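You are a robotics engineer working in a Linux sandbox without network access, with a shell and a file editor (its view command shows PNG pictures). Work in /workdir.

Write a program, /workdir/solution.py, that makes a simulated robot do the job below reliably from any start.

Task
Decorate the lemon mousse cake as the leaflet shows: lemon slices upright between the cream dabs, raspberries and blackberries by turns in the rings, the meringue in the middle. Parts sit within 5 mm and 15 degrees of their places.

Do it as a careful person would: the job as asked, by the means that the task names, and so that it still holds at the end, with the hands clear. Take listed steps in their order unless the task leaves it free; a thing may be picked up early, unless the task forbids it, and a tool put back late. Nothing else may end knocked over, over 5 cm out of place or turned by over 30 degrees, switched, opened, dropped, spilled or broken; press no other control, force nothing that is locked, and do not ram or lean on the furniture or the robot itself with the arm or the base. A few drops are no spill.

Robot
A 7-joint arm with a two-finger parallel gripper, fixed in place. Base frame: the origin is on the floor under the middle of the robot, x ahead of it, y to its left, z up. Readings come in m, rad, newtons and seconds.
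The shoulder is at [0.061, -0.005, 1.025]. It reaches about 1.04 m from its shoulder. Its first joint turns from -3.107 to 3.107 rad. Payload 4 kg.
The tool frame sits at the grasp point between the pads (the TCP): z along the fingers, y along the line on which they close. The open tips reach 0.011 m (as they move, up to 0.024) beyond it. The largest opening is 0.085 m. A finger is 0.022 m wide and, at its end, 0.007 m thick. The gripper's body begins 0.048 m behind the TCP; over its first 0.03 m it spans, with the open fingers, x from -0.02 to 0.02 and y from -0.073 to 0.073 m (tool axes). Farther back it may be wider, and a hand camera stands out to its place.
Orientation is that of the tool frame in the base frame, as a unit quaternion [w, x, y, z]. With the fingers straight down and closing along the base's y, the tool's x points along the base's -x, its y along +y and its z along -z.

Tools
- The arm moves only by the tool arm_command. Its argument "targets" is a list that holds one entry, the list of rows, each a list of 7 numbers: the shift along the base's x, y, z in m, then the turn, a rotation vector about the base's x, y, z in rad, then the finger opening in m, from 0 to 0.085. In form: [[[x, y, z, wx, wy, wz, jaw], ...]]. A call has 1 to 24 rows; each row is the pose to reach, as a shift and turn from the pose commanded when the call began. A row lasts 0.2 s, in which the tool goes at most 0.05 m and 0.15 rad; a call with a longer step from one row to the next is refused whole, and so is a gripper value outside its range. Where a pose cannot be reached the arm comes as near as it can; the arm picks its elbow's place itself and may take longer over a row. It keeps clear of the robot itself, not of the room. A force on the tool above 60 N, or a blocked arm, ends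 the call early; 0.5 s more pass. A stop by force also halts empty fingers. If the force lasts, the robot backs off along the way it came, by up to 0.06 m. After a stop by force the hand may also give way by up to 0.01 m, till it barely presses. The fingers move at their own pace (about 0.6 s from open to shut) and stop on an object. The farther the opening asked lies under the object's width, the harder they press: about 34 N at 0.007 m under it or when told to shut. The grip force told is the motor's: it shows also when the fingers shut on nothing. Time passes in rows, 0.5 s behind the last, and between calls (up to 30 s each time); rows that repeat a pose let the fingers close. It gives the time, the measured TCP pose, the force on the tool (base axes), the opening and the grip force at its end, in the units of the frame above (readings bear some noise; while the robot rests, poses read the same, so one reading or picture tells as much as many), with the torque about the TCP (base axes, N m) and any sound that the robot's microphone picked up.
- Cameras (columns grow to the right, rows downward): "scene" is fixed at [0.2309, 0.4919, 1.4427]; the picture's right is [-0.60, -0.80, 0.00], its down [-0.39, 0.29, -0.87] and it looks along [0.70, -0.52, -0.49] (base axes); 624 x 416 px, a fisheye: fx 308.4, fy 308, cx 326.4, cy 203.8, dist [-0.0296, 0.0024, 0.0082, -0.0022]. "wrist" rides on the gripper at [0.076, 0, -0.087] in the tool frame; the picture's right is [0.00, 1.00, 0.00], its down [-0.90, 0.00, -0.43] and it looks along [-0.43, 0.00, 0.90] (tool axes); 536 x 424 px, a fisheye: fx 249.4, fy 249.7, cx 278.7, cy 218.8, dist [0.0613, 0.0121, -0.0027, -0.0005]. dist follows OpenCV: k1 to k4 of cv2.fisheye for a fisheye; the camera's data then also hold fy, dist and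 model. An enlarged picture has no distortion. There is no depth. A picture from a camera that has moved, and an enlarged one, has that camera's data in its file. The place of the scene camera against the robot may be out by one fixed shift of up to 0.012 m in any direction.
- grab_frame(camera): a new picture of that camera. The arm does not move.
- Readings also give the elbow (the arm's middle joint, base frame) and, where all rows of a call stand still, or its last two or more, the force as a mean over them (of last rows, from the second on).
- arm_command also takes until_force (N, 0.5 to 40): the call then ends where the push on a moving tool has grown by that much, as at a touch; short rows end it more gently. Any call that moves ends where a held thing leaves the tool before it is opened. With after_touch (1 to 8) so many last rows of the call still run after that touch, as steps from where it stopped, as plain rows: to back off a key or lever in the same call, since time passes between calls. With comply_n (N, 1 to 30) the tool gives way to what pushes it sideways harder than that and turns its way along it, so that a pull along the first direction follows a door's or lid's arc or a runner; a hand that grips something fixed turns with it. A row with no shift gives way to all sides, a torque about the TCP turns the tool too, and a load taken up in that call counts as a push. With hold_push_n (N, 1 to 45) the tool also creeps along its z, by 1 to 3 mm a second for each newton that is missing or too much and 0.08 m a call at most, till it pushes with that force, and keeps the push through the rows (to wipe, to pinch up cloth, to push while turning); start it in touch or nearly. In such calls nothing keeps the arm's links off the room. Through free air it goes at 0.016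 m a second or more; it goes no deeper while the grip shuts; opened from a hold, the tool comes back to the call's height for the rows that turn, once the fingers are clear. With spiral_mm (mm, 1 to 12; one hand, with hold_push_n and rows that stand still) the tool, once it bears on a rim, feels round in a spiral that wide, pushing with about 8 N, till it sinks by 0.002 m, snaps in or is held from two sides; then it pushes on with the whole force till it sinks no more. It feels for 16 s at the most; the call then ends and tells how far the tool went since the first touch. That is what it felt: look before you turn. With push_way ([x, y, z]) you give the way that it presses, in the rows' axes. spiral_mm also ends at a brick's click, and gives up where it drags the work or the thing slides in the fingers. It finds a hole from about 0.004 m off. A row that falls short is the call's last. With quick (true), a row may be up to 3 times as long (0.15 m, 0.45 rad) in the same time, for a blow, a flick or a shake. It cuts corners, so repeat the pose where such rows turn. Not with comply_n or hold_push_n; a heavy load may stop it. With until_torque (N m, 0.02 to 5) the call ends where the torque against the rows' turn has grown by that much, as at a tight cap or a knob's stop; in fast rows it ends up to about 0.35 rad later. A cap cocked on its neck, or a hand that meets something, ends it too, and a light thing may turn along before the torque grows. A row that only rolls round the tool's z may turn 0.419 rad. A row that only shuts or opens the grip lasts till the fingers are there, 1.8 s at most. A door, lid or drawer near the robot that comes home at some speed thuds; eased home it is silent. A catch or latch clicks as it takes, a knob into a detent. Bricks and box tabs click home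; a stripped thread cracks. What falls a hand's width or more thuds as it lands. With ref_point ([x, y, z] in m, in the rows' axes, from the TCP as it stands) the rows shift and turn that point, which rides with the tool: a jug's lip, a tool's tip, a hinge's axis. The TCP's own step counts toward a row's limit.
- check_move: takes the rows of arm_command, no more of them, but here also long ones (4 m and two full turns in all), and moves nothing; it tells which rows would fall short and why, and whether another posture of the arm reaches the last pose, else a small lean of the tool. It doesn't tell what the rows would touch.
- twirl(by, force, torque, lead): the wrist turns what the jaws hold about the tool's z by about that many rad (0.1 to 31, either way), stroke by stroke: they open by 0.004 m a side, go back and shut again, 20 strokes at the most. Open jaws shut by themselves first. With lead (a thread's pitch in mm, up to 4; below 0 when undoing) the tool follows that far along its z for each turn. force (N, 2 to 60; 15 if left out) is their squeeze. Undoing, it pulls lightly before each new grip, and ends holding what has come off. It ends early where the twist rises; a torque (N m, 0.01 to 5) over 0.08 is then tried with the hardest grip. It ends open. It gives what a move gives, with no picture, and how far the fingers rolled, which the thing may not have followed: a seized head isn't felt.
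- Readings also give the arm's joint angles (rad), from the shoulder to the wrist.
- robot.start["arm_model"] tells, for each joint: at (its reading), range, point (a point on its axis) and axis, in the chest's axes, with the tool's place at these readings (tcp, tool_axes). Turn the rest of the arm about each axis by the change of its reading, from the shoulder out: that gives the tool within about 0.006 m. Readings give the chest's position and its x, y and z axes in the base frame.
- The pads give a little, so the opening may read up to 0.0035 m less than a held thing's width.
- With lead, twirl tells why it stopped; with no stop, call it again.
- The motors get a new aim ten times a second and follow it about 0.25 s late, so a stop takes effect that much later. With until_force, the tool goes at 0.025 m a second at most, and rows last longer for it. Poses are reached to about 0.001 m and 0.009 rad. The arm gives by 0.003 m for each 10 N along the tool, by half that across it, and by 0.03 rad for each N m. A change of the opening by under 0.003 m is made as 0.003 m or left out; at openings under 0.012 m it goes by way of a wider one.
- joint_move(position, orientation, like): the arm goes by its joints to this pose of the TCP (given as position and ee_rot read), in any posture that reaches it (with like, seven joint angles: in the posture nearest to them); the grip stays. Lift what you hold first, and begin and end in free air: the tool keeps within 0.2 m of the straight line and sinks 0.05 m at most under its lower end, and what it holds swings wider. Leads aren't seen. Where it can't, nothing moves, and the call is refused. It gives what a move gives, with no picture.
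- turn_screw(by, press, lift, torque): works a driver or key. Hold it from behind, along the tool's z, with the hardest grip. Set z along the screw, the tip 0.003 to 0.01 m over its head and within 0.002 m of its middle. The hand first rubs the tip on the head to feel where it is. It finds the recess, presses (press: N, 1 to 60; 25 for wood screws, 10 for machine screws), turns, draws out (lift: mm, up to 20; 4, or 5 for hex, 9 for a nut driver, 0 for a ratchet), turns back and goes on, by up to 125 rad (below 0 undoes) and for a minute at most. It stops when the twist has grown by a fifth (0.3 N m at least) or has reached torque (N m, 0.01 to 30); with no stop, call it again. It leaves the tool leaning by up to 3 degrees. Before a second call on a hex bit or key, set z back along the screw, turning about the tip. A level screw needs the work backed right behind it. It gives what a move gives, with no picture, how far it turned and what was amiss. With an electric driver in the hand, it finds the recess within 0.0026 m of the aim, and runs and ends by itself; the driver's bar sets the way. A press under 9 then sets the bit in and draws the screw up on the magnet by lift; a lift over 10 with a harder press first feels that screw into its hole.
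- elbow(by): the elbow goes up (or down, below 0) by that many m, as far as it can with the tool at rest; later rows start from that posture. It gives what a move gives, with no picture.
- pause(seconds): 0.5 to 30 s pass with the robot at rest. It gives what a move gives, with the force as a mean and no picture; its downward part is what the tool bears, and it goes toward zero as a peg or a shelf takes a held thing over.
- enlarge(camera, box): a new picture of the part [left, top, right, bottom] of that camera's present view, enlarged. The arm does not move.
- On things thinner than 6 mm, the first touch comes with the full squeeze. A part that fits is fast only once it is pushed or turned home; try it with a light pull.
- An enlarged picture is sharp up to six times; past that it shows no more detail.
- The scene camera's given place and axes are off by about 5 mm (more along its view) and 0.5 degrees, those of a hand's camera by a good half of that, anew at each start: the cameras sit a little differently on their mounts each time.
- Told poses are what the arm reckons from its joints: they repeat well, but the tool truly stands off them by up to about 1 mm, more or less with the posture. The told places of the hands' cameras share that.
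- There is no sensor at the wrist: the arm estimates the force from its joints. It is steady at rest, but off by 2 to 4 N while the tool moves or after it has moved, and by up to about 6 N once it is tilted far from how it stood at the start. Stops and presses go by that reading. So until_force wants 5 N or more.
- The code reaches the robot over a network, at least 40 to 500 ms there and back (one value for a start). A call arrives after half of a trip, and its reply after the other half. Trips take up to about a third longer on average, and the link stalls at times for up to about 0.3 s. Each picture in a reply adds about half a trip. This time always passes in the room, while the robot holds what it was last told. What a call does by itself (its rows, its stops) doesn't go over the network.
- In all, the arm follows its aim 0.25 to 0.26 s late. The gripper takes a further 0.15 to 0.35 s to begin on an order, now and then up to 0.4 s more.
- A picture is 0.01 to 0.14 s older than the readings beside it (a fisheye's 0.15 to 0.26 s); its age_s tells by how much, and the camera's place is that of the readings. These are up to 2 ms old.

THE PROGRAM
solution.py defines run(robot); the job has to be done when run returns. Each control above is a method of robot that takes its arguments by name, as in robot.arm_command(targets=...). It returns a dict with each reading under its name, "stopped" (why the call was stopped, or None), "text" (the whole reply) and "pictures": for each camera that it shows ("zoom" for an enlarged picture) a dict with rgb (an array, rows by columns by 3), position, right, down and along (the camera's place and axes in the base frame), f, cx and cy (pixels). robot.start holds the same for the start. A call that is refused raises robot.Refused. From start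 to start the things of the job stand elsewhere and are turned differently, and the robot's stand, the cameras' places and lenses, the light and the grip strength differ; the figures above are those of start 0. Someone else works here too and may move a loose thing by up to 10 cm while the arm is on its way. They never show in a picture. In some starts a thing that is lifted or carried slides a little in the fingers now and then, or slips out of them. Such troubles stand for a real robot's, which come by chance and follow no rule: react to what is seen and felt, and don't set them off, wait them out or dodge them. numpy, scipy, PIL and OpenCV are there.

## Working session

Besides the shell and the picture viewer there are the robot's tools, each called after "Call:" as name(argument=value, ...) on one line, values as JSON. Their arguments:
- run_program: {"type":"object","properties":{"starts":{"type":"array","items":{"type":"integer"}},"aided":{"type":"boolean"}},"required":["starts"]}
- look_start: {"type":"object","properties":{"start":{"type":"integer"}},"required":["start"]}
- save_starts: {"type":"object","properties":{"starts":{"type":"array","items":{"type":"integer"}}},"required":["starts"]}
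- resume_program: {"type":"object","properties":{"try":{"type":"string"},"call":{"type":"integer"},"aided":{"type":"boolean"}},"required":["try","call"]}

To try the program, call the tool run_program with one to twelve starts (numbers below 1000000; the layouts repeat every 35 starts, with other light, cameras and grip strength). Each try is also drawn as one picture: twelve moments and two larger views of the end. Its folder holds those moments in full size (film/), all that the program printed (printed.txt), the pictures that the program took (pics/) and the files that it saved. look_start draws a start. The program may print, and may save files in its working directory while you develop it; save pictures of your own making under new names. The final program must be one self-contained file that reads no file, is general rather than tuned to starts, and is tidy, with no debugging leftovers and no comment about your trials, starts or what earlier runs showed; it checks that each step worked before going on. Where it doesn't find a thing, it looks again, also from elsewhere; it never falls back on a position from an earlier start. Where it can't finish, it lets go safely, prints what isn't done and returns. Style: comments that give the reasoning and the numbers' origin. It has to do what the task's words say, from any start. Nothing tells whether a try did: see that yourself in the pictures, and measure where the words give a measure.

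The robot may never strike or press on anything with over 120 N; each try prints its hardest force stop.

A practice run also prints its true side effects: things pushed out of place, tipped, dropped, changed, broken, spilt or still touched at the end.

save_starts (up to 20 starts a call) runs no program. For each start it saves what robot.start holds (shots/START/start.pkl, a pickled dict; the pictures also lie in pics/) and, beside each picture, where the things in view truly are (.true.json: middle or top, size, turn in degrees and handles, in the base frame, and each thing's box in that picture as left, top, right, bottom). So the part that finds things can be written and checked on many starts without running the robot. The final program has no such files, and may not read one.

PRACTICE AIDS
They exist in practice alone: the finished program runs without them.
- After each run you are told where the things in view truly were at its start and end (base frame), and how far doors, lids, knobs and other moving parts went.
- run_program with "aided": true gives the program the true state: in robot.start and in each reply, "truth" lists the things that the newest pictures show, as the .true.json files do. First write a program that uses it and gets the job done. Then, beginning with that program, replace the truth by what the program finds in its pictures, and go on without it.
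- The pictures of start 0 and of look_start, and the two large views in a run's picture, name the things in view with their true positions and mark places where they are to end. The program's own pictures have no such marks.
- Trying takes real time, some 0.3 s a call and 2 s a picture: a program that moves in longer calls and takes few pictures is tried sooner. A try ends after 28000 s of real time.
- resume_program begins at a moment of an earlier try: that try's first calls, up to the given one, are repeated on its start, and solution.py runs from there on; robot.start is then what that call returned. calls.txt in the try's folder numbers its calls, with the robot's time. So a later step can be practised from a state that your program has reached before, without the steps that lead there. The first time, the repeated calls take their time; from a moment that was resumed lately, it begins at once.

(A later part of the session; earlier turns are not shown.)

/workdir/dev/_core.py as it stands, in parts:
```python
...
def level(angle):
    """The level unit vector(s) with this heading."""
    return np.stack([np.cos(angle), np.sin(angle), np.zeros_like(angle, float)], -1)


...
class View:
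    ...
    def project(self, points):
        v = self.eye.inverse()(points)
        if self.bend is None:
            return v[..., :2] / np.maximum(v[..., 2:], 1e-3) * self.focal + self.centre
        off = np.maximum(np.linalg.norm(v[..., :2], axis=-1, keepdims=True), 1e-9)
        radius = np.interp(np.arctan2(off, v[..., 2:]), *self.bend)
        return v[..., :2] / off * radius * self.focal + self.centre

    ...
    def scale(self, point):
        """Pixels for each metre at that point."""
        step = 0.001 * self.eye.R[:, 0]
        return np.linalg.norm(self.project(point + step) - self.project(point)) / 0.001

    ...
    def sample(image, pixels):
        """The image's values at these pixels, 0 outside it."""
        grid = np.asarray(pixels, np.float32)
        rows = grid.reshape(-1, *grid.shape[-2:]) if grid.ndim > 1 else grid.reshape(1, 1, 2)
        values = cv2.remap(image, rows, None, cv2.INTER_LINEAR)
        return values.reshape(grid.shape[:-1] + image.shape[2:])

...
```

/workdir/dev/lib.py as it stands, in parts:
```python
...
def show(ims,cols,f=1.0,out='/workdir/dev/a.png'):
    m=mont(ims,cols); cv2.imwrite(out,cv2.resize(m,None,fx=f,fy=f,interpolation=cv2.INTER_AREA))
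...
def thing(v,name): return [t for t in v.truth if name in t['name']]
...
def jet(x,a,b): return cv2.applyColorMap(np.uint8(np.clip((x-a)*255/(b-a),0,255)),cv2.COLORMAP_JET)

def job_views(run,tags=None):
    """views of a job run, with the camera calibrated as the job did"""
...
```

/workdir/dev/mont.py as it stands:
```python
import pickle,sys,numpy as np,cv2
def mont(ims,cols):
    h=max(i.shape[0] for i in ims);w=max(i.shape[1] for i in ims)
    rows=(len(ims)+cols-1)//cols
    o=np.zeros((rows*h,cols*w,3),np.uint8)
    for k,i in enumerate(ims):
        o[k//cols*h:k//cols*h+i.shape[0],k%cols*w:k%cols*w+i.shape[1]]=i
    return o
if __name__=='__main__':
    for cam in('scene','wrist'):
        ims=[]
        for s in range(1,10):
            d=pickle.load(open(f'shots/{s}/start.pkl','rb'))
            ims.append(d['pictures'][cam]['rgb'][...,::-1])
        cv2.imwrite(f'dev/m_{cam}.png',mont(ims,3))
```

Call:
run_program(starts=[8,13,3,7,12,14,15,16,18,19,10,25], aided=true)

```text
start 8: the program ran to its end; ended at 1040 s after 644 calls; force stops 0; side effects: none; picture: runs/018_start8/film.png
truly, at the start (base frame, m): lemon mousse cake middle [0.581, 0.4, 0.784], turned -35.0 degrees; lemon slice middle [0.455, 0.543, 0.76], turned -144.0 degrees; lemon slice middle [0.436, 0.568, 0.76], turned -144.0 degrees; lemon slice middle [0.418, 0.593, 0.76], turned -144.0 degrees; lemon slice middle [0.4, 0.618, 0.76], turned -144.0 degrees; lemon slice middle [0.381, 0.643, 0.76], turned -144.0 degrees; lemon slice middle [0.363, 0.668, 0.76], turned -144.0 degrees; raspberry middle [0.702, 0.137, 0.751], turned 149.0 degrees; blackberry middle [0.635, 0.199, 0.753], turned -9.0 degrees; raspberry middle [0.733, 0.286, 0.759], turned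 -173.0 degrees; blackberry middle [0.781, 0.059, 0.753], turned 72.0 degrees; raspberry middle [0.863, 0.192, 0.751], turned 137.0 degrees; blackberry middle [0.672, 0.281, 0.75], turned 30.0 degrees; toasted meringue middle [0.804, 0.175, 0.764], turned 135.0 degrees
truly, at the end (base frame, m): lemon mousse cake middle [0.581, 0.4, 0.784], turned -35.0 degrees; lemon slice middle [0.522, 0.373, 0.83], turned -155.0 degrees; lemon slice middle [0.575, 0.333, 0.83], turned -95.0 degrees; lemon slice middle [0.637, 0.361, 0.83], turned 145.0 degrees; lemon slice middle [0.642, 0.429, 0.83], turned -155.0 degrees; lemon slice middle [0.587, 0.467, 0.83], turned -95.0 degrees; lemon slice middle [0.526, 0.439, 0.83], turned 145.0 degrees; raspberry middle [0.537, 0.338, 0.829], turned 135.0 degrees; blackberry middle [0.614, 0.331, 0.831], turned 1.0 degrees; raspberry middle [0.657, 0.393, 0.829], turned -118.0 degrees; blackberry middle [0.781, 0.059, 0.753], turned 72.0 degrees; raspberry middle [0.549, 0.469, 0.829], turned 174.0 degrees; blackberry middle [0.506, 0.407, 0.831], turned -64.0 degrees; toasted meringue middle [0.582, 0.401, 0.834], turned 164.0 degrees

start 13: the program ran to its end; ended at 690 s after 491 calls; force stops 0; side effects: none; picture: runs/018_start13/film.png
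truly, at the start (base frame, m): lemon mousse cake middle [0.53, 0.381, 0.784], turned -40.0 degrees; lemon slice middle [0.42, 0.508, 0.76], turned -136.0 degrees; lemon slice middle [0.398, 0.53, 0.76], turned -136.0 degrees; lemon slice middle [0.377, 0.552, 0.76], turned -136.0 degrees; lemon slice middle [0.355, 0.575, 0.76], turned -136.0 degrees; lemon slice middle [0.334, 0.597, 0.76], turned -136.0 degrees; lemon slice middle [0.312, 0.619, 0.76], turned -136.0 degrees; raspberry middle [0.727, 0.105, 0.751], turned -51.0 degrees; raspberry middle [0.737, 0.277, 0.758], turned 25.0 degrees; blackberry middle [0.835, 0.141, 0.76], turned -13.0 degrees; raspberry middle [0.769, 0.148, 0.758], turned 108.0 degrees; blackberry middle [0.682, 0.159, 0.753], turned -122.0 degrees; toasted meringue middle [0.804, 0.175, 0.764], turned 135.0 degrees
truly, at the end (base frame, m): lemon mousse cake middle [0.53, 0.381, 0.784], turned -40.0 degrees; lemon slice middle [0.467, 0.359, 0.83], turned -160.0 degrees; lemon slice middle [0.479, 0.424, 0.83], turned 139.0 degrees; lemon slice middle [0.518, 0.315, 0.83], turned -101.0 degrees; lemon slice middle [0.581, 0.338, 0.83], turned 140.0 degrees; lemon slice middle [0.593, 0.404, 0.83], turned -161.0 degrees; lemon slice middle [0.542, 0.449, 0.83], turned -100.0 degrees; raspberry middle [0.481, 0.324, 0.829], turned -63.0 degrees; blackberry middle [0.58, 0.439, 0.831], turned 32.0 degrees; raspberry middle [0.505, 0.453, 0.829], turned 29.0 degrees; blackberry middle [0.456, 0.394, 0.831], turned 63.0 degrees; raspberry middle [0.605, 0.367, 0.829], turned -179.0 degrees; blackberry middle [0.556, 0.309, 0.831], turned -151.0 degrees; toasted meringue middle [0.53, 0.382, 0.834], turned 167.0 degrees

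start 3: the program ran to its end; ended at 838 s after 576 calls; force stops 0; side effects: none; picture: runs/018_start3/film.png
truly, at the start (base frame, m): lemon mousse cake middle [0.591, 0.334, 0.784], turned -47.0 degrees; lemon slice middle [0.4, 0.426, 0.76], turned -162.0 degrees; lemon slice middle [0.39, 0.456, 0.76], turned -162.0 degrees; lemon slice middle [0.38, 0.485, 0.76], turned -162.0 degrees; lemon slice middle [0.37, 0.515, 0.76], turned -162.0 degrees; lemon slice middle [0.36, 0.544, 0.76], turned -162.0 degrees; lemon slice middle [0.351, 0.573, 0.76], turned -162.0 degrees; raspberry middle [0.713, 0.122, 0.759], turned 39.0 degrees; blackberry middle [0.802, 0.205, 0.75], turned 139.0 degrees; raspberry middle [0.879, 0.095, 0.759], turned -25.0 degrees; raspberry middle [0.626, 0.139, 0.751], turned -109.0 degrees; blackberry middle [0.771, 0.0, 0.753], turned -108.0 degrees; toasted meringue middle [0.843, 0.11, 0.764], turned -35.0 degrees; fruit slice rack middle [0.375, 0.5, 0.748], turned -72.0 degrees
truly, at the end (base frame, m): lemon mousse cake middle [0.591, 0.334, 0.784], turned -47.0 degrees; lemon slice middle [0.527, 0.319, 0.83], turned -167.0 degrees; lemon slice middle [0.572, 0.271, 0.83], turned -107.0 degrees; lemon slice middle [0.637, 0.285, 0.83], turned 134.0 degrees; lemon slice middle [0.657, 0.35, 0.83], turned -167.0 degrees; lemon slice middle [0.611, 0.399, 0.83], turned -107.0 degrees; lemon slice middle [0.545, 0.383, 0.83], turned 133.0 degrees; raspberry middle [0.664, 0.312, 0.829], turned 95.0 degrees; blackberry middle [0.519, 0.356, 0.831], turned 167.0 degrees; raspberry middle [0.574, 0.408, 0.829], turned 31.0 degrees; blackberry middle [0.608, 0.26, 0.831], turned -125.0 degrees;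 raspberry middle [0.536, 0.282, 0.829], turned -110.0 degrees; blackberry middle [0.646, 0.386, 0.831], turned -103.0 degrees; toasted meringue middle [0.592, 0.334, 0.834], turned -46.0 degrees

start 7: the program ran to its end; ended at 901 s after 538 calls; force stops 0; side effects: none; picture: runs/018_start7/film.png
truly, at the start (base frame, m): lemon mousse cake middle [0.514, 0.18, 0.784], turned -35.0 degrees; lemon slice middle [0.393, 0.34, 0.76], turned -135.0 degrees; lemon slice middle [0.371, 0.362, 0.76], turned -135.0 degrees; lemon slice middle [0.349, 0.384, 0.76], turned -135.0 degrees; lemon slice middle [0.327, 0.406, 0.76], turned -135.0 degrees; lemon slice middle [0.305, 0.427, 0.76], turned -135.0 degrees; lemon slice middle [0.283, 0.449, 0.76], turned -135.0 degrees; raspberry middle [0.69, -0.01, 0.759], turned -60.0 degrees; blackberry middle [0.653, 0.069, 0.761], turned 14.0 degrees; raspberry middle [0.693, -0.068, 0.751], turned -91.0 degrees; blackberry middle [0.666, 0.14, 0.75], turned -132.0 degrees; blackberry middle [0.734, 0.098, 0.753], turned -48.0 degrees; toasted meringue middle [0.769, -0.002, 0.764], turned 135.0 degrees; fruit slice rack middle [0.338, 0.395, 0.748], turned -45.0 degrees
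truly, at the end (base frame, m): lemon mousse cake middle [0.514, 0.18, 0.784], turned -35.0 degrees; lemon slice middle [0.46, 0.218, 0.83], turned 145.0 degrees; lemon slice middle [0.455, 0.152, 0.83], turned -155.0 degrees; lemon slice middle [0.509, 0.114, 0.83], turned -95.0 degrees; lemon slice middle [0.57, 0.141, 0.83], turned 145.0 degrees; lemon slice middle [0.576, 0.208, 0.83], turned -155.0 degrees; lemon slice middle [0.52, 0.248, 0.83], turned -96.0 degrees; raspberry middle [0.438, 0.187, 0.829], turned 19.0 degrees; blackberry middle [0.47, 0.118, 0.831], turned 36.0 degrees; raspberry middle [0.546, 0.111, 0.829], turned -113.0 degrees; blackberry middle [0.59, 0.173, 0.831], turned 170.0 degrees; raspberry middle [0.835, -0.037, 0.75], turned 48.0 degrees; blackberry middle [0.483, 0.249, 0.831], turned -131.0 degrees; toasted meringue middle [0.514, 0.18, 0.834], turned 151.0 degrees

start 12: the program ran to its end; ended at 1056 s after 651 calls; force stops 0; side effects: none; picture: runs/018_start12/film.png
truly, at the start (base frame, m): lemon mousse cake middle [0.524, 0.327, 0.784], turned -47.0 degrees; lemon slice middle [0.392, 0.481, 0.76], turned -128.0 degrees; lemon slice middle [0.368, 0.5, 0.76], turned -128.0 degrees; lemon slice middle [0.343, 0.519, 0.76], turned -128.0 degrees; lemon slice middle [0.319, 0.538, 0.76], turned -128.0 degrees; lemon slice middle [0.294, 0.557, 0.76], turned -128.0 degrees; lemon slice middle [0.27, 0.576, 0.76], turned -128.0 degrees; raspberry middle [0.739, 0.184, 0.759], turned -150.0 degrees; blackberry middle [0.736, 0.033, 0.753], turned -127.0 degrees; raspberry middle [0.797, 0.05, 0.75], turned 39.0 degrees; blackberry middle [0.692, 0.146, 0.761], turned -169.0 degrees; raspberry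 middle [0.662, 0.1, 0.751], turned 79.0 degrees; blackberry middle [0.716, 0.256, 0.76], turned 19.0 degrees; toasted meringue middle [0.784, 0.135, 0.764], turned 131.0 degrees; china berry board middle [0.736, 0.153, 0.744], turned -49.0 degrees
truly, at the end (base frame, m): lemon mousse cake middle [0.618, 0.353, 0.784], turned -49.0 degrees; lemon slice middle [0.552, 0.341, 0.83], turned -169.0 degrees; lemon slice middle [0.596, 0.291, 0.83], turned -110.0 degrees; lemon slice middle [0.662, 0.301, 0.83], turned 130.0 degrees; lemon slice middle [0.684, 0.366, 0.83], turned -170.0 degrees; lemon slice middle [0.64, 0.416, 0.83], turned -110.0 degrees; lemon slice middle [0.575, 0.403, 0.83], turned 130.0 degrees; raspberry middle [0.689, 0.327, 0.829], turned -100.0 degrees; blackberry middle [0.546, 0.379, 0.831], turned -66.0 degrees; raspberry middle [0.603, 0.429, 0.829], turned 112.0 degrees; blackberry middle [0.631, 0.279, 0.831], turned -164.0 degrees; raspberry middle [0.56, 0.304, 0.829], turned 27.0 degrees; blackberry middle [0.716, 0.256, 0.76], turned 19.0 degrees; toasted meringue middle [0.618, 0.353, 0.834], turned 139.0 degrees

start 14: the program ran to its end; ended at 898 s after 624 calls; force stops 0; side effects: none; picture: runs/018_start14/film.png
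truly, at the start (base frame, m): lemon mousse cake middle [0.494, 0.382, 0.784], turned -62.0 degrees; lemon slice middle [0.387, 0.543, 0.76], turned -131.0 degrees; lemon slice middle [0.364, 0.563, 0.76], turned -131.0 degrees; lemon slice middle [0.34, 0.584, 0.76], turned -131.0 degrees; lemon slice middle [0.317, 0.604, 0.76], turned -131.0 degrees; lemon slice middle [0.294, 0.625, 0.76], turned -131.0 degrees; lemon slice middle [0.27, 0.645, 0.76], turned -131.0 degrees; raspberry middle [0.663, 0.239, 0.759], turned -159.0 degrees; blackberry middle [0.598, 0.177, 0.753], turned -161.0 degrees; raspberry middle [0.805, 0.133, 0.75], turned 47.0 degrees; blackberry middle [0.675, 0.337, 0.75], turned 122.0 degrees; toasted meringue middle [0.751, 0.177, 0.764], turned 137.0 degrees; fruit slice rack middle [0.329, 0.594, 0.748], turned -41.0 degrees
truly, at the end (base frame, m): lemon mousse cake middle [0.494, 0.382, 0.784], turned -62.0 degrees; lemon slice middle [0.427, 0.384, 0.83], turned 177.0 degrees; lemon slice middle [0.458, 0.326, 0.83], turned -122.0 degrees; lemon slice middle [0.525, 0.323, 0.83], turned -62.0 degrees; lemon slice middle [0.561, 0.379, 0.83], turned 178.0 degrees; lemon slice middle [0.53, 0.439, 0.83], turned -122.0 degrees; lemon slice middle [0.462, 0.441, 0.83], turned -63.0 degrees; raspberry middle [0.558, 0.341, 0.829], turned -129.0 degrees; blackberry middle [0.429, 0.423, 0.831], turned 141.0 degrees; raspberry middle [0.426, 0.346, 0.829], turned -28.0 degrees; blackberry middle [0.491, 0.305, 0.831], turned 167.0 degrees; raspberry middle [0.497, 0.458, 0.829], turned 124.0 degrees; blackberry middle [0.561, 0.417, 0.831], turned 41.0 degrees; toasted meringue middle [0.494, 0.382, 0.834], turned 169.0 degrees

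start 15: the program ran to its end; ended at 822 s after 526 calls; force stops 0; side effects: none; picture: runs/018_start15/film.png
truly, at the start (base frame, m): lemon mousse cake middle [0.572, 0.296, 0.784], turned -55.0 degrees; lemon slice middle [0.428, 0.446, 0.76], turned -135.0 degrees; lemon slice middle [0.406, 0.468, 0.76], turned -135.0 degrees; lemon slice middle [0.384, 0.49, 0.76], turned -135.0 degrees; lemon slice middle [0.362, 0.512, 0.76], turned -135.0 degrees; lemon slice middle [0.34, 0.534, 0.76], turned -135.0 degrees; lemon slice middle [0.319, 0.555, 0.76], turned -135.0 degrees; raspberry middle [0.751, 0.19, 0.758], turned 124.0 degrees; blackberry middle [0.725, 0.04, 0.753], turned -126.0 degrees; raspberry middle [0.655, 0.114, 0.751], turned -45.0 degrees; blackberry middle [0.755, 0.01, 0.753], turned 98.0 degrees; raspberry middle [0.788, 0.18, 0.758], turned 150.0 degrees; blackberry middle [0.794, 0.126, 0.76], turned 174.0 degrees; toasted meringue middle [0.827, 0.096, 0.764], turned 131.0 degrees
truly, at the end (base frame, m): lemon mousse cake middle [0.572, 0.296, 0.784], turned -55.0 degrees; lemon slice middle [0.507, 0.29, 0.83], turned -175.0 degrees; lemon slice middle [0.544, 0.236, 0.83], turned -115.0 degrees; lemon slice middle [0.612, 0.241, 0.83], turned 125.0 degrees; lemon slice middle [0.64, 0.302, 0.83], turned -175.0 degrees; lemon slice middle [0.601, 0.357, 0.83], turned -115.0 degrees; lemon slice middle [0.534, 0.351, 0.83], turned -55.0 degrees; raspberry middle [0.641, 0.264, 0.829], turned 173.0 degrees; blackberry middle [0.579, 0.22, 0.831], turned -119.0 degrees; raspberry middle [0.51, 0.253, 0.829], turned -44.0 degrees; blackberry middle [0.635, 0.34, 0.831], turned 106.0 degrees; raspberry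 middle [0.566, 0.372, 0.829], turned 136.0 degrees; blackberry middle [0.504, 0.328, 0.831], turned -123.0 degrees; toasted meringue middle [0.573, 0.296, 0.834], turned 159.0 degrees

start 16: the program ran to its end; ended at 1037 s after 656 calls; force stops 0; side effects: none; picture: runs/018_start16/film.png
truly, at the start (base frame, m): lemon mousse cake middle [0.528, 0.454, 0.784], turned -50.0 degrees; lemon slice middle [0.393, 0.552, 0.76], turned -135.0 degrees; lemon slice middle [0.371, 0.574, 0.76], turned -135.0 degrees; lemon slice middle [0.349, 0.596, 0.76], turned -135.0 degrees; lemon slice middle [0.327, 0.618, 0.76], turned -135.0 degrees; lemon slice middle [0.305, 0.64, 0.76], turned -135.0 degrees; lemon slice middle [0.283, 0.661, 0.76], turned -135.0 degrees; raspberry middle [0.718, 0.123, 0.751], turned 15.0 degrees; blackberry middle [0.668, 0.169, 0.753], turned -43.0 degrees; raspberry middle [0.788, 0.252, 0.758], turned 175.0 degrees; blackberry middle [0.601, 0.254, 0.753], turned 6.0 degrees; raspberry middle [0.85, 0.201, 0.758], turned -135.0 degrees; blackberry middle [0.636, 0.2, 0.753], turned 162.0 degrees; toasted meringue middle [0.802, 0.214, 0.764], turned 128.0 degrees; china berry board middle [0.755, 0.234, 0.744], turned -52.0 degrees
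truly, at the end (base frame, m): lemon mousse cake middle [0.528, 0.454, 0.784], turned -50.0 degrees; lemon slice middle [0.461, 0.442, 0.83], turned -170.0 degrees; lemon slice middle [0.505, 0.392, 0.83], turned -110.0 degrees; lemon slice middle [0.571, 0.401, 0.83], turned 130.0 degrees; lemon slice middle [0.593, 0.464, 0.83], turned -170.0 degrees; lemon slice middle [0.551, 0.517, 0.83], turned -111.0 degrees; lemon slice middle [0.485, 0.505, 0.83], turned -50.0 degrees; raspberry middle [0.469, 0.405, 0.829], turned 141.0 degrees; blackberry middle [0.668, 0.169, 0.753], turned -43.0 degrees; raspberry middle [0.599, 0.426, 0.829], turned -169.0 degrees; blackberry middle [0.54, 0.379, 0.831], turned -17.0 degrees; raspberry middle [0.514, 0.529, 0.829], turned -94.0 degrees; blackberry middle [0.457, 0.479, 0.831], turned -143.0 degrees; toasted meringue middle [0.528, 0.454, 0.834], turned -173.0 degrees; fruit slice rack middle [0.338, 0.607, 0.748], turned -45.0 degrees
truly, parts that move: cream bakery box right front ear turns from 90 (shut) to 0 (open) degrees: -0 at the start, -0 to -0 on the way, -0 at the end; cream bakery box right side turns from 90 (shut) to 0 (open) degrees: 0 at the start, 0 to 0 on the way, 0 at the end; cream bakery box right back ear turns from 90 (shut) to 0 (open) degrees: 0 at the start, 0 to 0 on the way, 0 at the end; cream bakery box right lid wing turns from 90 (shut) to 0 (open) degrees: 0 at the start, 0 to 0 on the way, 0 at the end

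start 18: the program ran to its end; ended at 666 s after 518 calls; force stops 0; side effects: none; picture: runs/018_start18/film.png
truly, at the start (base frame, m): lemon mousse cake middle [0.427, 0.413, 0.784], turned -43.0 degrees; lemon slice middle [0.36, 0.587, 0.76], turned -145.0 degrees; lemon slice middle [0.342, 0.612, 0.76], turned -145.0 degrees; lemon slice middle [0.325, 0.638, 0.76], turned -145.0 degrees; lemon slice middle [0.307, 0.663, 0.76], turned -145.0 degrees; lemon slice middle [0.29, 0.689, 0.76], turned -145.0 degrees; lemon slice middle [0.272, 0.715, 0.76], turned -145.0 degrees; raspberry middle [0.591, 0.252, 0.758], turned 139.0 degrees; blackberry middle [0.561, 0.201, 0.753], turned 145.0 degrees; raspberry middle [0.66, 0.108, 0.751], turned -145.0 degrees; blackberry middle [0.632, 0.284, 0.76], turned 34.0 degrees; raspberry middle [0.691, 0.271, 0.758], turned 53.0 degrees; blackberry middle [0.556, 0.286, 0.753], turned 61.0 degrees; toasted meringue middle [0.711, 0.218, 0.764], turned 139.0 degrees; china berry board middle [0.661, 0.23, 0.744], turned -41.0 degrees
truly, at the end (base frame, m): lemon mousse cake middle [0.427, 0.413, 0.784], turned -43.0 degrees; lemon slice middle [0.364, 0.394, 0.83], turned -163.0 degrees; lemon slice middle [0.413, 0.349, 0.83], turned -103.0 degrees; lemon slice middle [0.478, 0.367, 0.83], turned 137.0 degrees; lemon slice middle [0.491, 0.433, 0.83], turned -163.0 degrees; lemon slice middle [0.442, 0.477, 0.83], turned -103.0 degrees; lemon slice middle [0.378, 0.459, 0.83], turned -43.0 degrees; raspberry middle [0.376, 0.357, 0.829], turned -114.0 degrees; blackberry middle [0.45, 0.341, 0.831], turned 135.0 degrees; raspberry middle [0.502, 0.396, 0.829], turned -71.0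 degrees; blackberry middle [0.353, 0.431, 0.831], turned 78.0 degrees; raspberry middle [0.405, 0.486, 0.829], turned 57.0 degrees; blackberry middle [0.478, 0.469, 0.831], turned 97.0 degrees; toasted meringue middle [0.427, 0.413, 0.834], turned 169.0 degrees

start 19: the program ran to its end; ended at 894 s after 596 calls; force stops 0; side effects: none; picture: runs/018_start19/film.png
truly, at the start (base frame, m): lemon mousse cake middle [0.521, 0.465, 0.784], turned -47.0 degrees; lemon slice middle [0.36, 0.588, 0.76], turned -130.0 degrees; lemon slice middle [0.336, 0.608, 0.76], turned -130.0 degrees; lemon slice middle [0.312, 0.628, 0.76], turned -130.0 degrees; lemon slice middle [0.288, 0.648, 0.76], turned -130.0 degrees; lemon slice middle [0.265, 0.668, 0.76], turned -130.0 degrees; lemon slice middle [0.241, 0.688, 0.76], turned -130.0 degrees; raspberry middle [0.614, 0.245, 0.75], turned 146.0 degrees; blackberry middle [0.631, 0.207, 0.753], turned -87.0 degrees; raspberry middle [0.634, 0.306, 0.759], turned -50.0 degrees; blackberry middle [0.815, 0.221, 0.75], turned 59.0 degrees; raspberry middle [0.686, 0.147, 0.751], turned 55.0 degrees; blackberry middle [0.703, 0.303, 0.761], turned -16.0 degrees; toasted meringue middle [0.772, 0.281, 0.764], turned 154.0 degrees; china berry board middle [0.71, 0.269, 0.744], turned -32.0 degrees
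truly, at the end (base frame, m): lemon mousse cake middle [0.521, 0.465, 0.784], turned -47.0 degrees; lemon slice middle [0.456, 0.45, 0.83], turned -167.0 degrees; lemon slice middle [0.501, 0.402, 0.83], turned -107.0 degrees; lemon slice middle [0.567, 0.415, 0.83], turned 133.0 degrees; lemon slice middle [0.587, 0.481, 0.83], turned -168.0 degrees; lemon slice middle [0.541, 0.53, 0.83], turned -107.0 degrees; lemon slice middle [0.475, 0.514, 0.83], turned -47.0 degrees; raspberry middle [0.465, 0.413, 0.829], turned -133.0 degrees; blackberry middle [0.538, 0.391, 0.831], turned -102.0 degrees; raspberry middle [0.504, 0.539, 0.829], turned -94.0 degrees; blackberry middle [0.448, 0.487, 0.831], turned 122.0 degrees; raspberry middle [0.593, 0.442, 0.829], turned 120.0 degrees; blackberry middle [0.577, 0.517, 0.831], turned 40.0 degrees; toasted meringue middle [0.521, 0.465, 0.834], turned 169.0 degrees

start 10: the program ran to its end; ended at 662 s after 507 calls; force stops 0; side effects: none; picture: runs/018_start10/film.png
truly, at the start (base frame, m): lemon mousse cake middle [0.413, 0.457, 0.784], turned -43.0 degrees; lemon slice middle [0.251, 0.552, 0.76], turned -135.0 degrees; lemon slice middle [0.229, 0.574, 0.76], turned -135.0 degrees; lemon slice middle [0.208, 0.596, 0.76], turned -135.0 degrees; lemon slice middle [0.186, 0.618, 0.76], turned -135.0 degrees; lemon slice middle [0.164, 0.64, 0.76], turned -135.0 degrees; lemon slice middle [0.142, 0.661, 0.76], turned -135.0 degrees; raspberry middle [0.659, 0.128, 0.75], turned 45.0 degrees; blackberry middle [0.612, 0.302, 0.753], turned 49.0 degrees; raspberry middle [0.643, 0.268, 0.751], turned -23.0 degrees; blackberry middle [0.502, 0.224, 0.76], turned -141.0 degrees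; raspberry middle [0.553, 0.283, 0.758], turned -179.0 degrees; blackberry middle [0.709, 0.201, 0.753], turned 85.0 degrees; toasted meringue middle [0.625, 0.205, 0.764], turned 140.0 degrees
truly, at the end (base frame, m): lemon mousse cake middle [0.413, 0.457, 0.784], turned -43.0 degrees; lemon slice middle [0.35, 0.439, 0.83], turned -163.0 degrees; lemon slice middle [0.398, 0.394, 0.83], turned -103.0 degrees; lemon slice middle [0.463, 0.411, 0.83], turned 137.0 degrees; lemon slice middle [0.478, 0.478, 0.83], turned -163.0 degrees; lemon slice middle [0.429, 0.524, 0.83], turned -103.0 degrees; lemon slice middle [0.363, 0.504, 0.83], turned -43.0 degrees; raspberry middle [0.488, 0.441, 0.829], turned 154.0 degrees; blackberry middle [0.465, 0.514, 0.831], turned 105.0 degrees; raspberry middle [0.391, 0.53, 0.829], turned -39.0 degrees; blackberry middle [0.436, 0.385, 0.831], turned -149.0 degrees; raspberry middle [0.361, 0.402, 0.829], turned -65.0 degrees; blackberry middle [0.339, 0.475, 0.831], turned 136.0 degrees; toasted meringue middle [0.413, 0.458, 0.834], turned 169.0 degrees

start 25: the program ran to its end; ended at 994 s after 600 calls; force stops 0; side effects: none; picture: runs/018_start25/film.png
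truly, at the start (base frame, m): lemon mousse cake middle [0.544, 0.251, 0.784], turned -48.0 degrees; lemon slice middle [0.385, 0.33, 0.76], turned -145.0 degrees; lemon slice middle [0.368, 0.356, 0.76], turned -145.0 degrees; lemon slice middle [0.35, 0.381, 0.76], turned -145.0 degrees; lemon slice middle [0.333, 0.407, 0.76], turned -145.0 degrees; lemon slice middle [0.315, 0.432, 0.76], turned -145.0 degrees; lemon slice middle [0.297, 0.458, 0.76], turned -145.0 degrees; raspberry middle [0.824, -0.059, 0.749], turned 49.0 degrees; blackberry middle [0.703, 0.031, 0.761], turned 85.0 degrees; raspberry middle [0.723, -0.025, 0.759], turned 177.0 degrees; blackberry middle [0.587, 0.034, 0.753], turned -140.0 degrees; raspberry middle [0.902, -0.013, 0.751], turned 130.0 degrees; blackberry middle [0.654, -0.016, 0.753], turned -133.0 degrees; toasted meringue middle [0.769, -0.002, 0.764], turned 135.0 degrees; fruit slice rack middle [0.341, 0.394, 0.748], turned -55.0 degrees
truly, at the end (base frame, m): lemon mousse cake middle [0.544, 0.251, 0.784], turned -48.0 degrees; lemon slice middle [0.478, 0.238, 0.83], turned -168.0 degrees; lemon slice middle [0.522, 0.187, 0.83], turned -108.0 degrees; lemon slice middle [0.589, 0.201, 0.83], turned 132.0 degrees; lemon slice middle [0.333, 0.406, 0.76], turned -145.0 degrees; lemon slice middle [0.61, 0.265, 0.83], turned -168.0 degrees; lemon slice middle [0.564, 0.315, 0.83], turned -108.0 degrees; raspberry middle [0.616, 0.227, 0.829], turned -164.0 degrees; blackberry middle [0.471, 0.275, 0.831], turned 149.0 degrees; raspberry middle [0.487, 0.2, 0.829], turned 135.0 degrees; blackberry middle [0.56, 0.176, 0.831], turned -137.0 degrees; raspberry middle [0.528, 0.326, 0.829], turned 91.0 degrees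; blackberry middle [0.599, 0.302, 0.831], turned 144.0 degrees; toasted meringue middle [0.543, 0.251, 0.834], turned 167.0 degrees; fruit slice rack middle [0.341, 0.394, 0.748], turned -55.0 degrees
```

```bash
cd /workdir/dev && python score.py 018 | cut -c1-170; grep -h LOST ../runs/018_start*/out.txt | cut -c1-330
```

```text
018_start10 OK   m 1.0 | l 2.0 2.3 1.2 1.8 2.0 1.7 | r 1.5 0.6 0.8 | b 1.5 1.1 1.0
018_start12 FAIL m 0.0 | l 1.0 1.5 1.5 0.6 0.6 1.2 | r 1.6 1.6 1.2 | b 1.4 1.7 104.3
      [28 52] TROUBLE the cake has been moved at [0.5232 0.3272 0.8905] over12 meringue
018_start13 OK   m 1.0 | l 1.0 0.6 0.6 0.6 0.5 2.1 | r 1.3 1.3 1.0 | b 1.3 1.0 0.8
      [97 154] TROUBLE a move ended early: stopped in row 4: the held thing left the tool; the commanded pose is now
018_start14 OK   m 0.0 | l 0.6 1.1 0.7 0.8 0.7 0.8 | r 1.0 1.1 0.6 | b 1.0 1.2 0.9
018_start15 OK   m 1.0 | l 1.8 0.9 1.7 1.4 0.9 0.7 | r 0.5 0.8 0.9 | b 0.7 1.0 1.0
018_start16 FAIL m 0.0 | l 1.2 1.1 1.7 2.0 0.5 0.6 | r 0.9 2.1 1.0 | b 257.4 1.3 1.2
018_start18 OK   m 0.0 | l 1.3 1.7 2.1 0.7 1.4 0.6 | r 1.1 1.1 0.6 | b 1.1 1.0 1.1
      [292 379] TROUBLE the raspberry is not where it was at [0.659  0.1092 0.8096] hover raspberry
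018_start19 OK   m 0.0 | l 0.6 1.3 1.2 1.3 1.1 0.6 | r 0.7 0.5 1.1 | b 0.5 0.6 0.7
018_start25 FAIL m 1.0 | l 1.2 1.4 0.6 208.9/y83 0.7 0.9 | r 0.8 0.7 0.9 | b 1.0 0.9 1.6
      [165 267] TROUBLE a move ended early: stopped in row 5: the held thing left the tool; the commanded pose is no
      [251 404] TROUBLE the lemon slice has been moved at [0.343  0.41   0.8243] hover lemon slice
      [259 418] TROUBLE the lemon slice has been moved at [0.3442 0.4085 0.8241] hover lemon slice
      [267 433] TROUBLE the lemon slice has been moved at [0.3396 0.4085 0.8234] hover lemon slice
      [275 447] TROUBLE the lemon slice has been moved at [0.3419 0.409  0.8234] hover lemon slice
      [283 461] TROUBLE the lemon slice has been moved at [0.3371 0.4133 0.8246] hover lemon slice
      [293 480] TROUBLE the lemon slice has been moved at [0.342  0.4106 0.8242] hover lemon slice
018_start3 OK   m 1.0 | l 1.4 1.3 0.6 1.3 1.1 0.6 | r 0.6 0.5 0.8 | b 0.9 0.5 0.8
018_start7 FAIL m 0.0 | l 1.1 1.8 1.2 1.4 1.4 1.4 | r 0.7 0.5 332.5/t90 | b 0.7 0.7 1.2
      [19 38] TROUBLE the meringue has been moved at [ 0.7615 -0.0052  0.8174] hover meringue
      [335 550] TROUBLE the raspberry cannot be got at at [0.6607 0.0599 0.9024] B raspberry
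      [341 560] TROUBLE the raspberry cannot be got at at [0.6606 0.0606 0.9029] B raspberry
      [347 571] TROUBLE the raspberry cannot be got at at [0.6607 0.0609 0.9025] B raspberry
      [353 582] TROUBLE the raspberry cannot be got at at [0.661  0.0605 0.9027] B raspberry
      [359 592] TROUBLE the raspberry cannot be got at at [0.6604 0.0607 0.9028] B raspberry
      [365 603] TROUBLE the raspberry cannot be got at at [0.6608 0.0611 0.9027] B raspberry
018_start8 FAIL m 1.4 | l 2.2 0.6 1.4 0.9 0.6 0.8 | r 0.7 0.7 0.5 | b 1.0 329.0 0.9
[106 163] LOST [([0.467, 0.359, 0.83], 0), ([0.398, 0.53, 0.76], 0), ([0.377, 0.552, 0.76], 0), ([0.355, 0.575, 0.76], 0), ([0.334, 0.597, 0.76], 0), ([0.312, 0.619, 0.76], 0)] [0.3972 0.5291 0.8271]
[174 278] LOST [([0.478, 0.238, 0.83], 0), ([0.522, 0.187, 0.83], 0), ([0.589, 0.201, 0.83], 0), ([0.333, 0.406, 0.76], 0), ([0.315, 0.432, 0.76], 0), ([0.297, 0.458, 0.76], 0)] [0.3325 0.4064 0.8272]
```

```bash
cd /workdir/runs; for s in 12 16 8; do echo == $s; grep -n "\-\-\- blackberry" 018_start$s/out.txt | tail -7 | head -1 | cut -d: -f1 | { read n; tail -n +$n 018_start$s/out.txt | grep "grasp\|aside\|---\|locate b\|TROUBLE" | cut -c1-150 | tail -16; }; done; echo == 7;  grep -A12 "raspberry 9 0" 018_start7/out.txt | cut -c1-150; grep "raspberry\|aside\|grasp" 018_start7/out.txt | cut -c1-150 | sed -n 14,36p
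```

```text
== 12
[511 832] aside [0.6936 0.0094 0.7417] tilt 0.0
[524 852] --- blackberry 11 3
[530 862] locate blackberry [0.6943 0.0102 0.7409] tilt 0 misfit 0.2441 0.2441 64 err [1.3 0.2 0.4] t0
[530 862] grasp False cost 0.3177 held [ 0.      0.     30.3572] lean 0.0
[544 884] aside [0.6513 0.0514 0.7417] tilt 0.0
[557 903] --- blackberry 11 4
[563 914] locate blackberry [0.6512 0.0516 0.7409] tilt 0 misfit 0.252 0.252 64 err [1.2 0.6 0.4] t0
[563 914] grasp False cost 0.3151 held [ 0.      0.     30.3572] lean 0.0
[573 931] aside [0.6936 0.0093 0.7417] tilt 0.0
[586 951] --- blackberry 11 5
[592 961] locate blackberry [0.6938 0.0096 0.7409] tilt 0 misfit 0.1698 0.1698 64 err [0.8 0.6 0.4] t0
[592 961] grasp False cost 0.3169 held [ 0.      0.     30.3572] lean 0.0
[601 976] aside [0.6513 0.0514 0.7417] tilt 0.0
[614 995] --- blackberry 12 0
[620 1006] locate blackberry [0.6508 0.0512 0.7409] tilt 0 misfit 0.2643 0.2643 64 err [0.8 0.2 0.4] t0
[620 1006] grasp True cost 0.1152 held [ 0.      0.     30.3572] lean 0.0
== 16
[521 824] aside [0.5189 0.235  0.7412] tilt 0.0
[534 843] --- blackberry 11 3
[540 853] locate blackberry [0.5185 0.2345 0.7405] tilt 0 misfit 0.2149 0.2149 64 err [ 0.5 -0.5 -0. ] t0
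[540 853] grasp False cost 0.319 held [ 0.      0.     30.3572] lean 0.0
[549 868] aside [0.4768 0.2768 0.7412] tilt 0.0
[562 888] --- blackberry 11 4
[568 897] locate blackberry [0.4762 0.2761 0.7405] tilt 0 misfit 0.2417 0.2417 64 err [ 0.2  0.1 -0. ] t0
[568 897] grasp False cost 0.3175 held [ 0.      0.     30.3572] lean 0.0
[577 913] aside [0.5188 0.2352 0.7412] tilt 0.0
[590 932] --- blackberry 11 5
[596 942] locate blackberry [0.5195 0.2355 0.7405] tilt 0 misfit 0.1273 0.1273 64 err [ 0.5 -0.5 -0. ] t0
[596 942] grasp False cost 0.3183 held [ 0.      0.     30.3572] lean 0.0
[605 958] aside [0.561  0.1931 0.7412] tilt 0.0
[618 977] --- blackberry 12 0
[624 987] locate blackberry [0.5606 0.1939 0.7405] tilt 0 misfit 0.1516 0.1516 64 err [ 0.6 -0.1 -0. ] t0
[624 987] grasp True cost 0.1044 held [ 0.      0.     30.3572] lean 0.0
== 8
[507 808] aside [0.4036 0.3914 0.7517] tilt 89.9999
[521 834] --- blackberry 11 3
[527 846] locate blackberry [0.3983 0.3952 0.7551] tilt 115 misfit 0.303 1.3754 64 err [ 0.5 -1.7 -0.3] t118
[527 846] grasp False cost 2.0308 held [-8.5595  0.     24.1383] lean 43.3407
[536 867] aside [0.3828 0.454  0.7445] tilt 22.9183
[550 891] --- blackberry 11 4
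[557 904] locate blackberry [0.3776 0.4558 0.7404] tilt 0 misfit 0.3178 0.3178 64 err [-0.4 -1.2 -0.1] t0
[557 904] grasp False cost 0.3104 held [ 0.      0.     30.3572] lean 0.0
[566 919] aside [0.3407 0.4959 0.7412] tilt 0.0
[579 938] --- blackberry 11 5
[585 948] locate blackberry [0.3416 0.4959 0.7404] tilt 0 misfit 0.1543 0.1543 64 err [ 0.6 -1.1 -0.1] t0
[585 948] grasp False cost 0.3187 held [ 0.      0.     30.3572] lean 0.0
[594 963] aside [0.2987 0.5381 0.7412] tilt 0.0
[607 982] --- blackberry 12 0
[613 992] locate blackberry [0.2988 0.5375 0.7404] tilt 0 misfit 0.1958 0.1958 64 err [-0.2 -0.5 -0.1] t0
[613 992] grasp True cost 0.1227 held [ 0.      0.     30.3572] lean 0.0
== 7
[329 539] --- raspberry 9 0
[331 543] survey [0.5129 0.1794 0.8183] [0, 0, 1, 3] board True rack True leaflet True
[335 550] locate raspberry [ 0.826  -0.0296  0.7506] tilt 90 misfit 0.1498 0.9684 64 err [-1.1  0.5  0.7] t90
[335 550] TROUBLE the raspberry cannot be got at at [0.6607 0.0599 0.9024] B raspberry
[335 550] --- raspberry 9 1
[337 554] survey [0.5131 0.1794 0.8183] [0, 0, 1, 3] board True rack True leaflet True
[341 560] locate raspberry [ 0.8258 -0.0299  0.7504] tilt 89 misfit 0.201 0.9714 64 err [-1.3  0.2  0.5] t90
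[341 560] TROUBLE the raspberry cannot be got at at [0.6606 0.0606 0.9029] B raspberry
[341 560] --- raspberry 9 2
[343 564] survey [0.513  0.1798 0.8183] [0, 0, 1, 3] board True rack True leaflet True
[347 571] locate raspberry [ 0.8261 -0.03    0.7502] tilt 90 misfit 0.1698 0.9771 64 err [-1.   0.1  0.3] t90
[347 571] TROUBLE the raspberry cannot be got at at [0.6607 0.0609 0.9025] B raspberry
[347 571] --- raspberry 9 3
[300 493] locate raspberry [ 0.6923 -0.0672  0.7403] tilt 0 misfit 0.1593 0.1593 64 err [-0.7  0.8 -0.2] t0
[300 493] grasp True cost 0.1972 held [ 0.      0.     29.3572] lean 0.0
[329 539] --- raspberry 9 0
[335 550] locate raspberry [ 0.826  -0.0296  0.7506] tilt 90 misfit 0.1498 0.9684 64 err [-1.1  0.5  0.7] t90
[335 550] TROUBLE the raspberry cannot be got at at [0.6607 0.0599 0.9024] B raspberry
[335 550] --- raspberry 9 1
[341 560] locate raspberry [ 0.8258 -0.0299  0.7504] tilt 89 misfit 0.201 0.9714 64 err [-1.3  0.2  0.5] t90
[341 560] TROUBLE the raspberry cannot be got at at [0.6606 0.0606 0.9029] B raspberry
[341 560] --- raspberry 9 2
[347 571] locate raspberry [ 0.8261 -0.03    0.7502] tilt 90 misfit 0.1698 0.9771 64 err [-1.   0.1  0.3] t90
[347 571] TROUBLE the raspberry cannot be got at at [0.6607 0.0609 0.9025] B raspberry
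[347 571] --- raspberry 9 3
[353 582] locate raspberry [ 0.8259 -0.0298  0.7504] tilt 90 misfit 0.1711 0.9566 64 err [-1.1  0.3  0.4] t90
[353 582] TROUBLE the raspberry cannot be got at at [0.661  0.0605 0.9027] B raspberry
[353 582] --- raspberry 9 4
[359 592] locate raspberry [ 0.8259 -0.0298  0.7501] tilt 90 misfit 0.2471 0.9865 64 err [-1.2  0.3  0.1] t90
[359 592] TROUBLE the raspberry cannot be got at at [0.6604 0.0607 0.9028] B raspberry
[359 592] --- raspberry 9 5
[365 603] locate raspberry [ 0.8259 -0.0297  0.75  ] tilt 90 misfit 0.2003 0.9756 64 err [-1.1  0.4  0. ] t90
[365 603] TROUBLE the raspberry cannot be got at at [0.6608 0.0611 0.9027] B raspberry
[371 614] grasp True cost 0.1291 held [ 0.      0.     30.3572] lean 0.0
[411 678] grasp False cost 1.919 held [ 8.5595  0.     25.1383] lean 14.0771
[420 698] aside [0.5666 0.0027 0.7464] tilt 22.9183grep: warning: stray \ before -
grep: warning: stray \ before -
grep: warning: stray \ before -
grep: warning: stray \ before -
grep: warning: stray \ before -
grep: warning: stray \ before -
```

```bash
cd /workdir/runs; grep -A8 "lemon slice 6 0" 018_start25/out.txt | cut -c1-170;  grep -B8 -A3 "held thing left" 018_start25/out.txt 018_start13/out.txt -h| cut -c1-190; grep -B5 "not where it was" 018_start18/out.txt | cut -c1-170
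```

```text
[243 390] --- lemon slice 6 0
[245 393] survey [0.5435 0.2516 0.8187] [0, 1, 3, 3] board True rack True leaflet True
[249 400] locate lemon slice [0.3332 0.4057 0.7452] tilt 15 misfit 0.9502 1.1043 64 err [ 3.   1.3 -2.8] t0
[249 400] grasp False cost 0.5647 held [ 0.      0.     40.3994] lean 14.9389
[251 404] hover 32 2.154 err [ 3.   1.3 -2.8] t0
[251 404] TROUBLE the lemon slice has been moved at [0.343  0.41   0.8243] hover lemon slice
[251 404] --- lemon slice 6 1
[253 408] survey [0.5431 0.2514 0.8187] [0, 1, 3, 3] board True rack True leaflet True
[257 415] locate lemon slice [0.3329 0.4064 0.7455] tilt 15 misfit 0.9284 1.074 64 err [ 2.8  1.6 -2.4] t0
[151 244] --- lemon slice 4 0
[153 247] survey [0.5433 0.2514 0.8187] [0, 3, 3, 3] board True rack True leaflet True
[157 254] locate lemon slice [0.3325 0.4071 0.7487] tilt 0 misfit 0.5176 0.5176 64 err [-0.5  0.1  1.2] t0
[157 254] locate lemon slice [0.3152 0.4328 0.7487] tilt 0 misfit 0.4812 0.4812 64 err [0.2 0.8 1.2] t0
[157 254] grasp True cost 0.0493 held [ 0.      0.     38.3994] lean 0.0
[159 257] hover 32 0.2728 err [-0.5  0.1  1.2] t0
[164 265] close 0.0046 0.0023 [35.2, 35.0, 34.7, 35.3]
[164 265] closed err [-0.7 -0.7  0.2] t1
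[165 267] TROUBLE a move ended early: stopped in row 5: the held thing left the tool; the commanded pose is now the measured one at [0.3325 0.4064 0.8272] hover lemon slice
[174 278] LOST [([0.478, 0.238, 0.83], 0), ([0.522, 0.187, 0.83], 0), ([0.589, 0.201, 0.83], 0), ([0.333, 0.406, 0.76], 0), ([0.315, 0.432, 0.76], 0), ([0.297, 0.458, 0.76], 0)] [0.3325 0.40
[174 278] --- lemon slice 4 1
[177 283] survey [0.5432 0.2514 0.8187] [0, 2, 3, 3] board True rack True leaflet True
--
[83 136] --- lemon slice 2 0
[85 139] survey [0.5279 0.3804 0.8182] [0, 5, 3, 3] board True rack True leaflet True
[89 144] locate lemon slice [0.3965 0.5292 0.7482] tilt 0 misfit 0.613 0.613 64 err [-1.5 -0.8  0.7] t0
[89 144] locate lemon slice [0.3748 0.5513 0.7482] tilt 0 misfit 0.7617 0.7617 64 err [-2.2 -0.7  0.7] t0
[89 144] grasp True cost 0.0762 held [ 0.      0.     38.3994] lean 0.0
[91 146] hover 32 0.3484 err [-1.5 -0.8  0.7] t0
[96 153] close 0.0046 0.0048 [6.6, 5.9, 5.8, 6.2]
[96 153] closed err [-0.5 -0.3 -0.3] t1
[97 154] TROUBLE a move ended early: stopped in row 4: the held thing left the tool; the commanded pose is now the measured one at [0.3972 0.5292 0.8274] hover lemon slice
[106 163] LOST [([0.467, 0.359, 0.83], 0), ([0.398, 0.53, 0.76], 0), ([0.377, 0.552, 0.76], 0), ([0.355, 0.575, 0.76], 0), ([0.334, 0.597, 0.76], 0), ([0.312, 0.619, 0.76], 0)] [0.3972 0.529
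[106 163] --- lemon slice 2 1
[109 167] survey [0.5275 0.3804 0.8182] [0, 5, 3, 3] board True rack True leaflet True
[284 366] inspect ['err [-0.8  0.4 -0.3] t0']
[284 366] --- raspberry 8 0
[286 369] survey [0.4268 0.4134 0.8182] [0, 0, 2, 3] board True rack True leaflet True
[290 375] locate raspberry [0.6592 0.1087 0.7402] tilt 0 misfit 0.2151 0.2151 64 err [-0.8  0.7 -0.3] t0
[290 375] grasp True cost 0.1746 held [ 0.      0.     29.3572] lean 0.0
[292 379] TROUBLE the raspberry is not where it was at [0.659  0.1092 0.8096] hover raspberry
```

```bash
cd /workdir/dev && python - <<'E'
from lib import *
ims=[]
for run,n in (('017_start5',135),('017_start11',None),('017_start6',None)):
    cam,V,cake=job_views(run,['A lemon'])
    for v in V:
        T=[t for t in thing(v,'lemon slice') if t['tilt']==90 and t['centre'][2]<0.745 and np.linalg.norm(v.project(np.array(t['centre']))-v.size/2)<60]
        if not T: continue
        t=T[0]; c=np.array(t['centre']); c[2]=0.745; yaw=np.radians(t['yaw'])
        g=np.arange(-300,300)*0.0001; X,Y=np.meshgrid(g,g[100:500])
        P=c+X[...,None]*level(yaw)+Y[...,None]*level(yaw-np.pi/2)
        px=v.project(P); im=v.sample(v.rgb,px)[...,::-1].astype(np.uint8).copy(); ye=jet(v.sample(v.yellow,px),0,1)
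        for k in range(0,600,50): ye[:,k]=255
        for k in range(0,400,50): ye[k]=255
        ims+= [im,ye]; print(run,v.n,t,v.scale(c)); break
show(ims,2,0.9)
E
```

```text
017_start5 135 {'name': 'lemon slice', 'centre': [0.423, 0.362, 0.742], 'size': [0.05, 0.005, 0.025], 'yaw': -141.0, 'tilt': 90, 'foot_top_z': [0.74, 0.745]} 3124.1110979978544
017_start11 60 {'name': 'lemon slice', 'centre': [0.322, 0.362, 0.742], 'size': [0.05, 0.005, 0.025], 'yaw': 172.0, 'tilt': 90, 'foot_top_z': [0.74, 0.745]} 3102.289001903557
017_start6 65 {'name': 'lemon slice', 'centre': [0.323, 0.382, 0.742], 'size': [0.05, 0.005, 0.025], 'yaw': -53.0, 'tilt': 90, 'foot_top_z': [0.74, 0.745]} 3114.2994948478986
```

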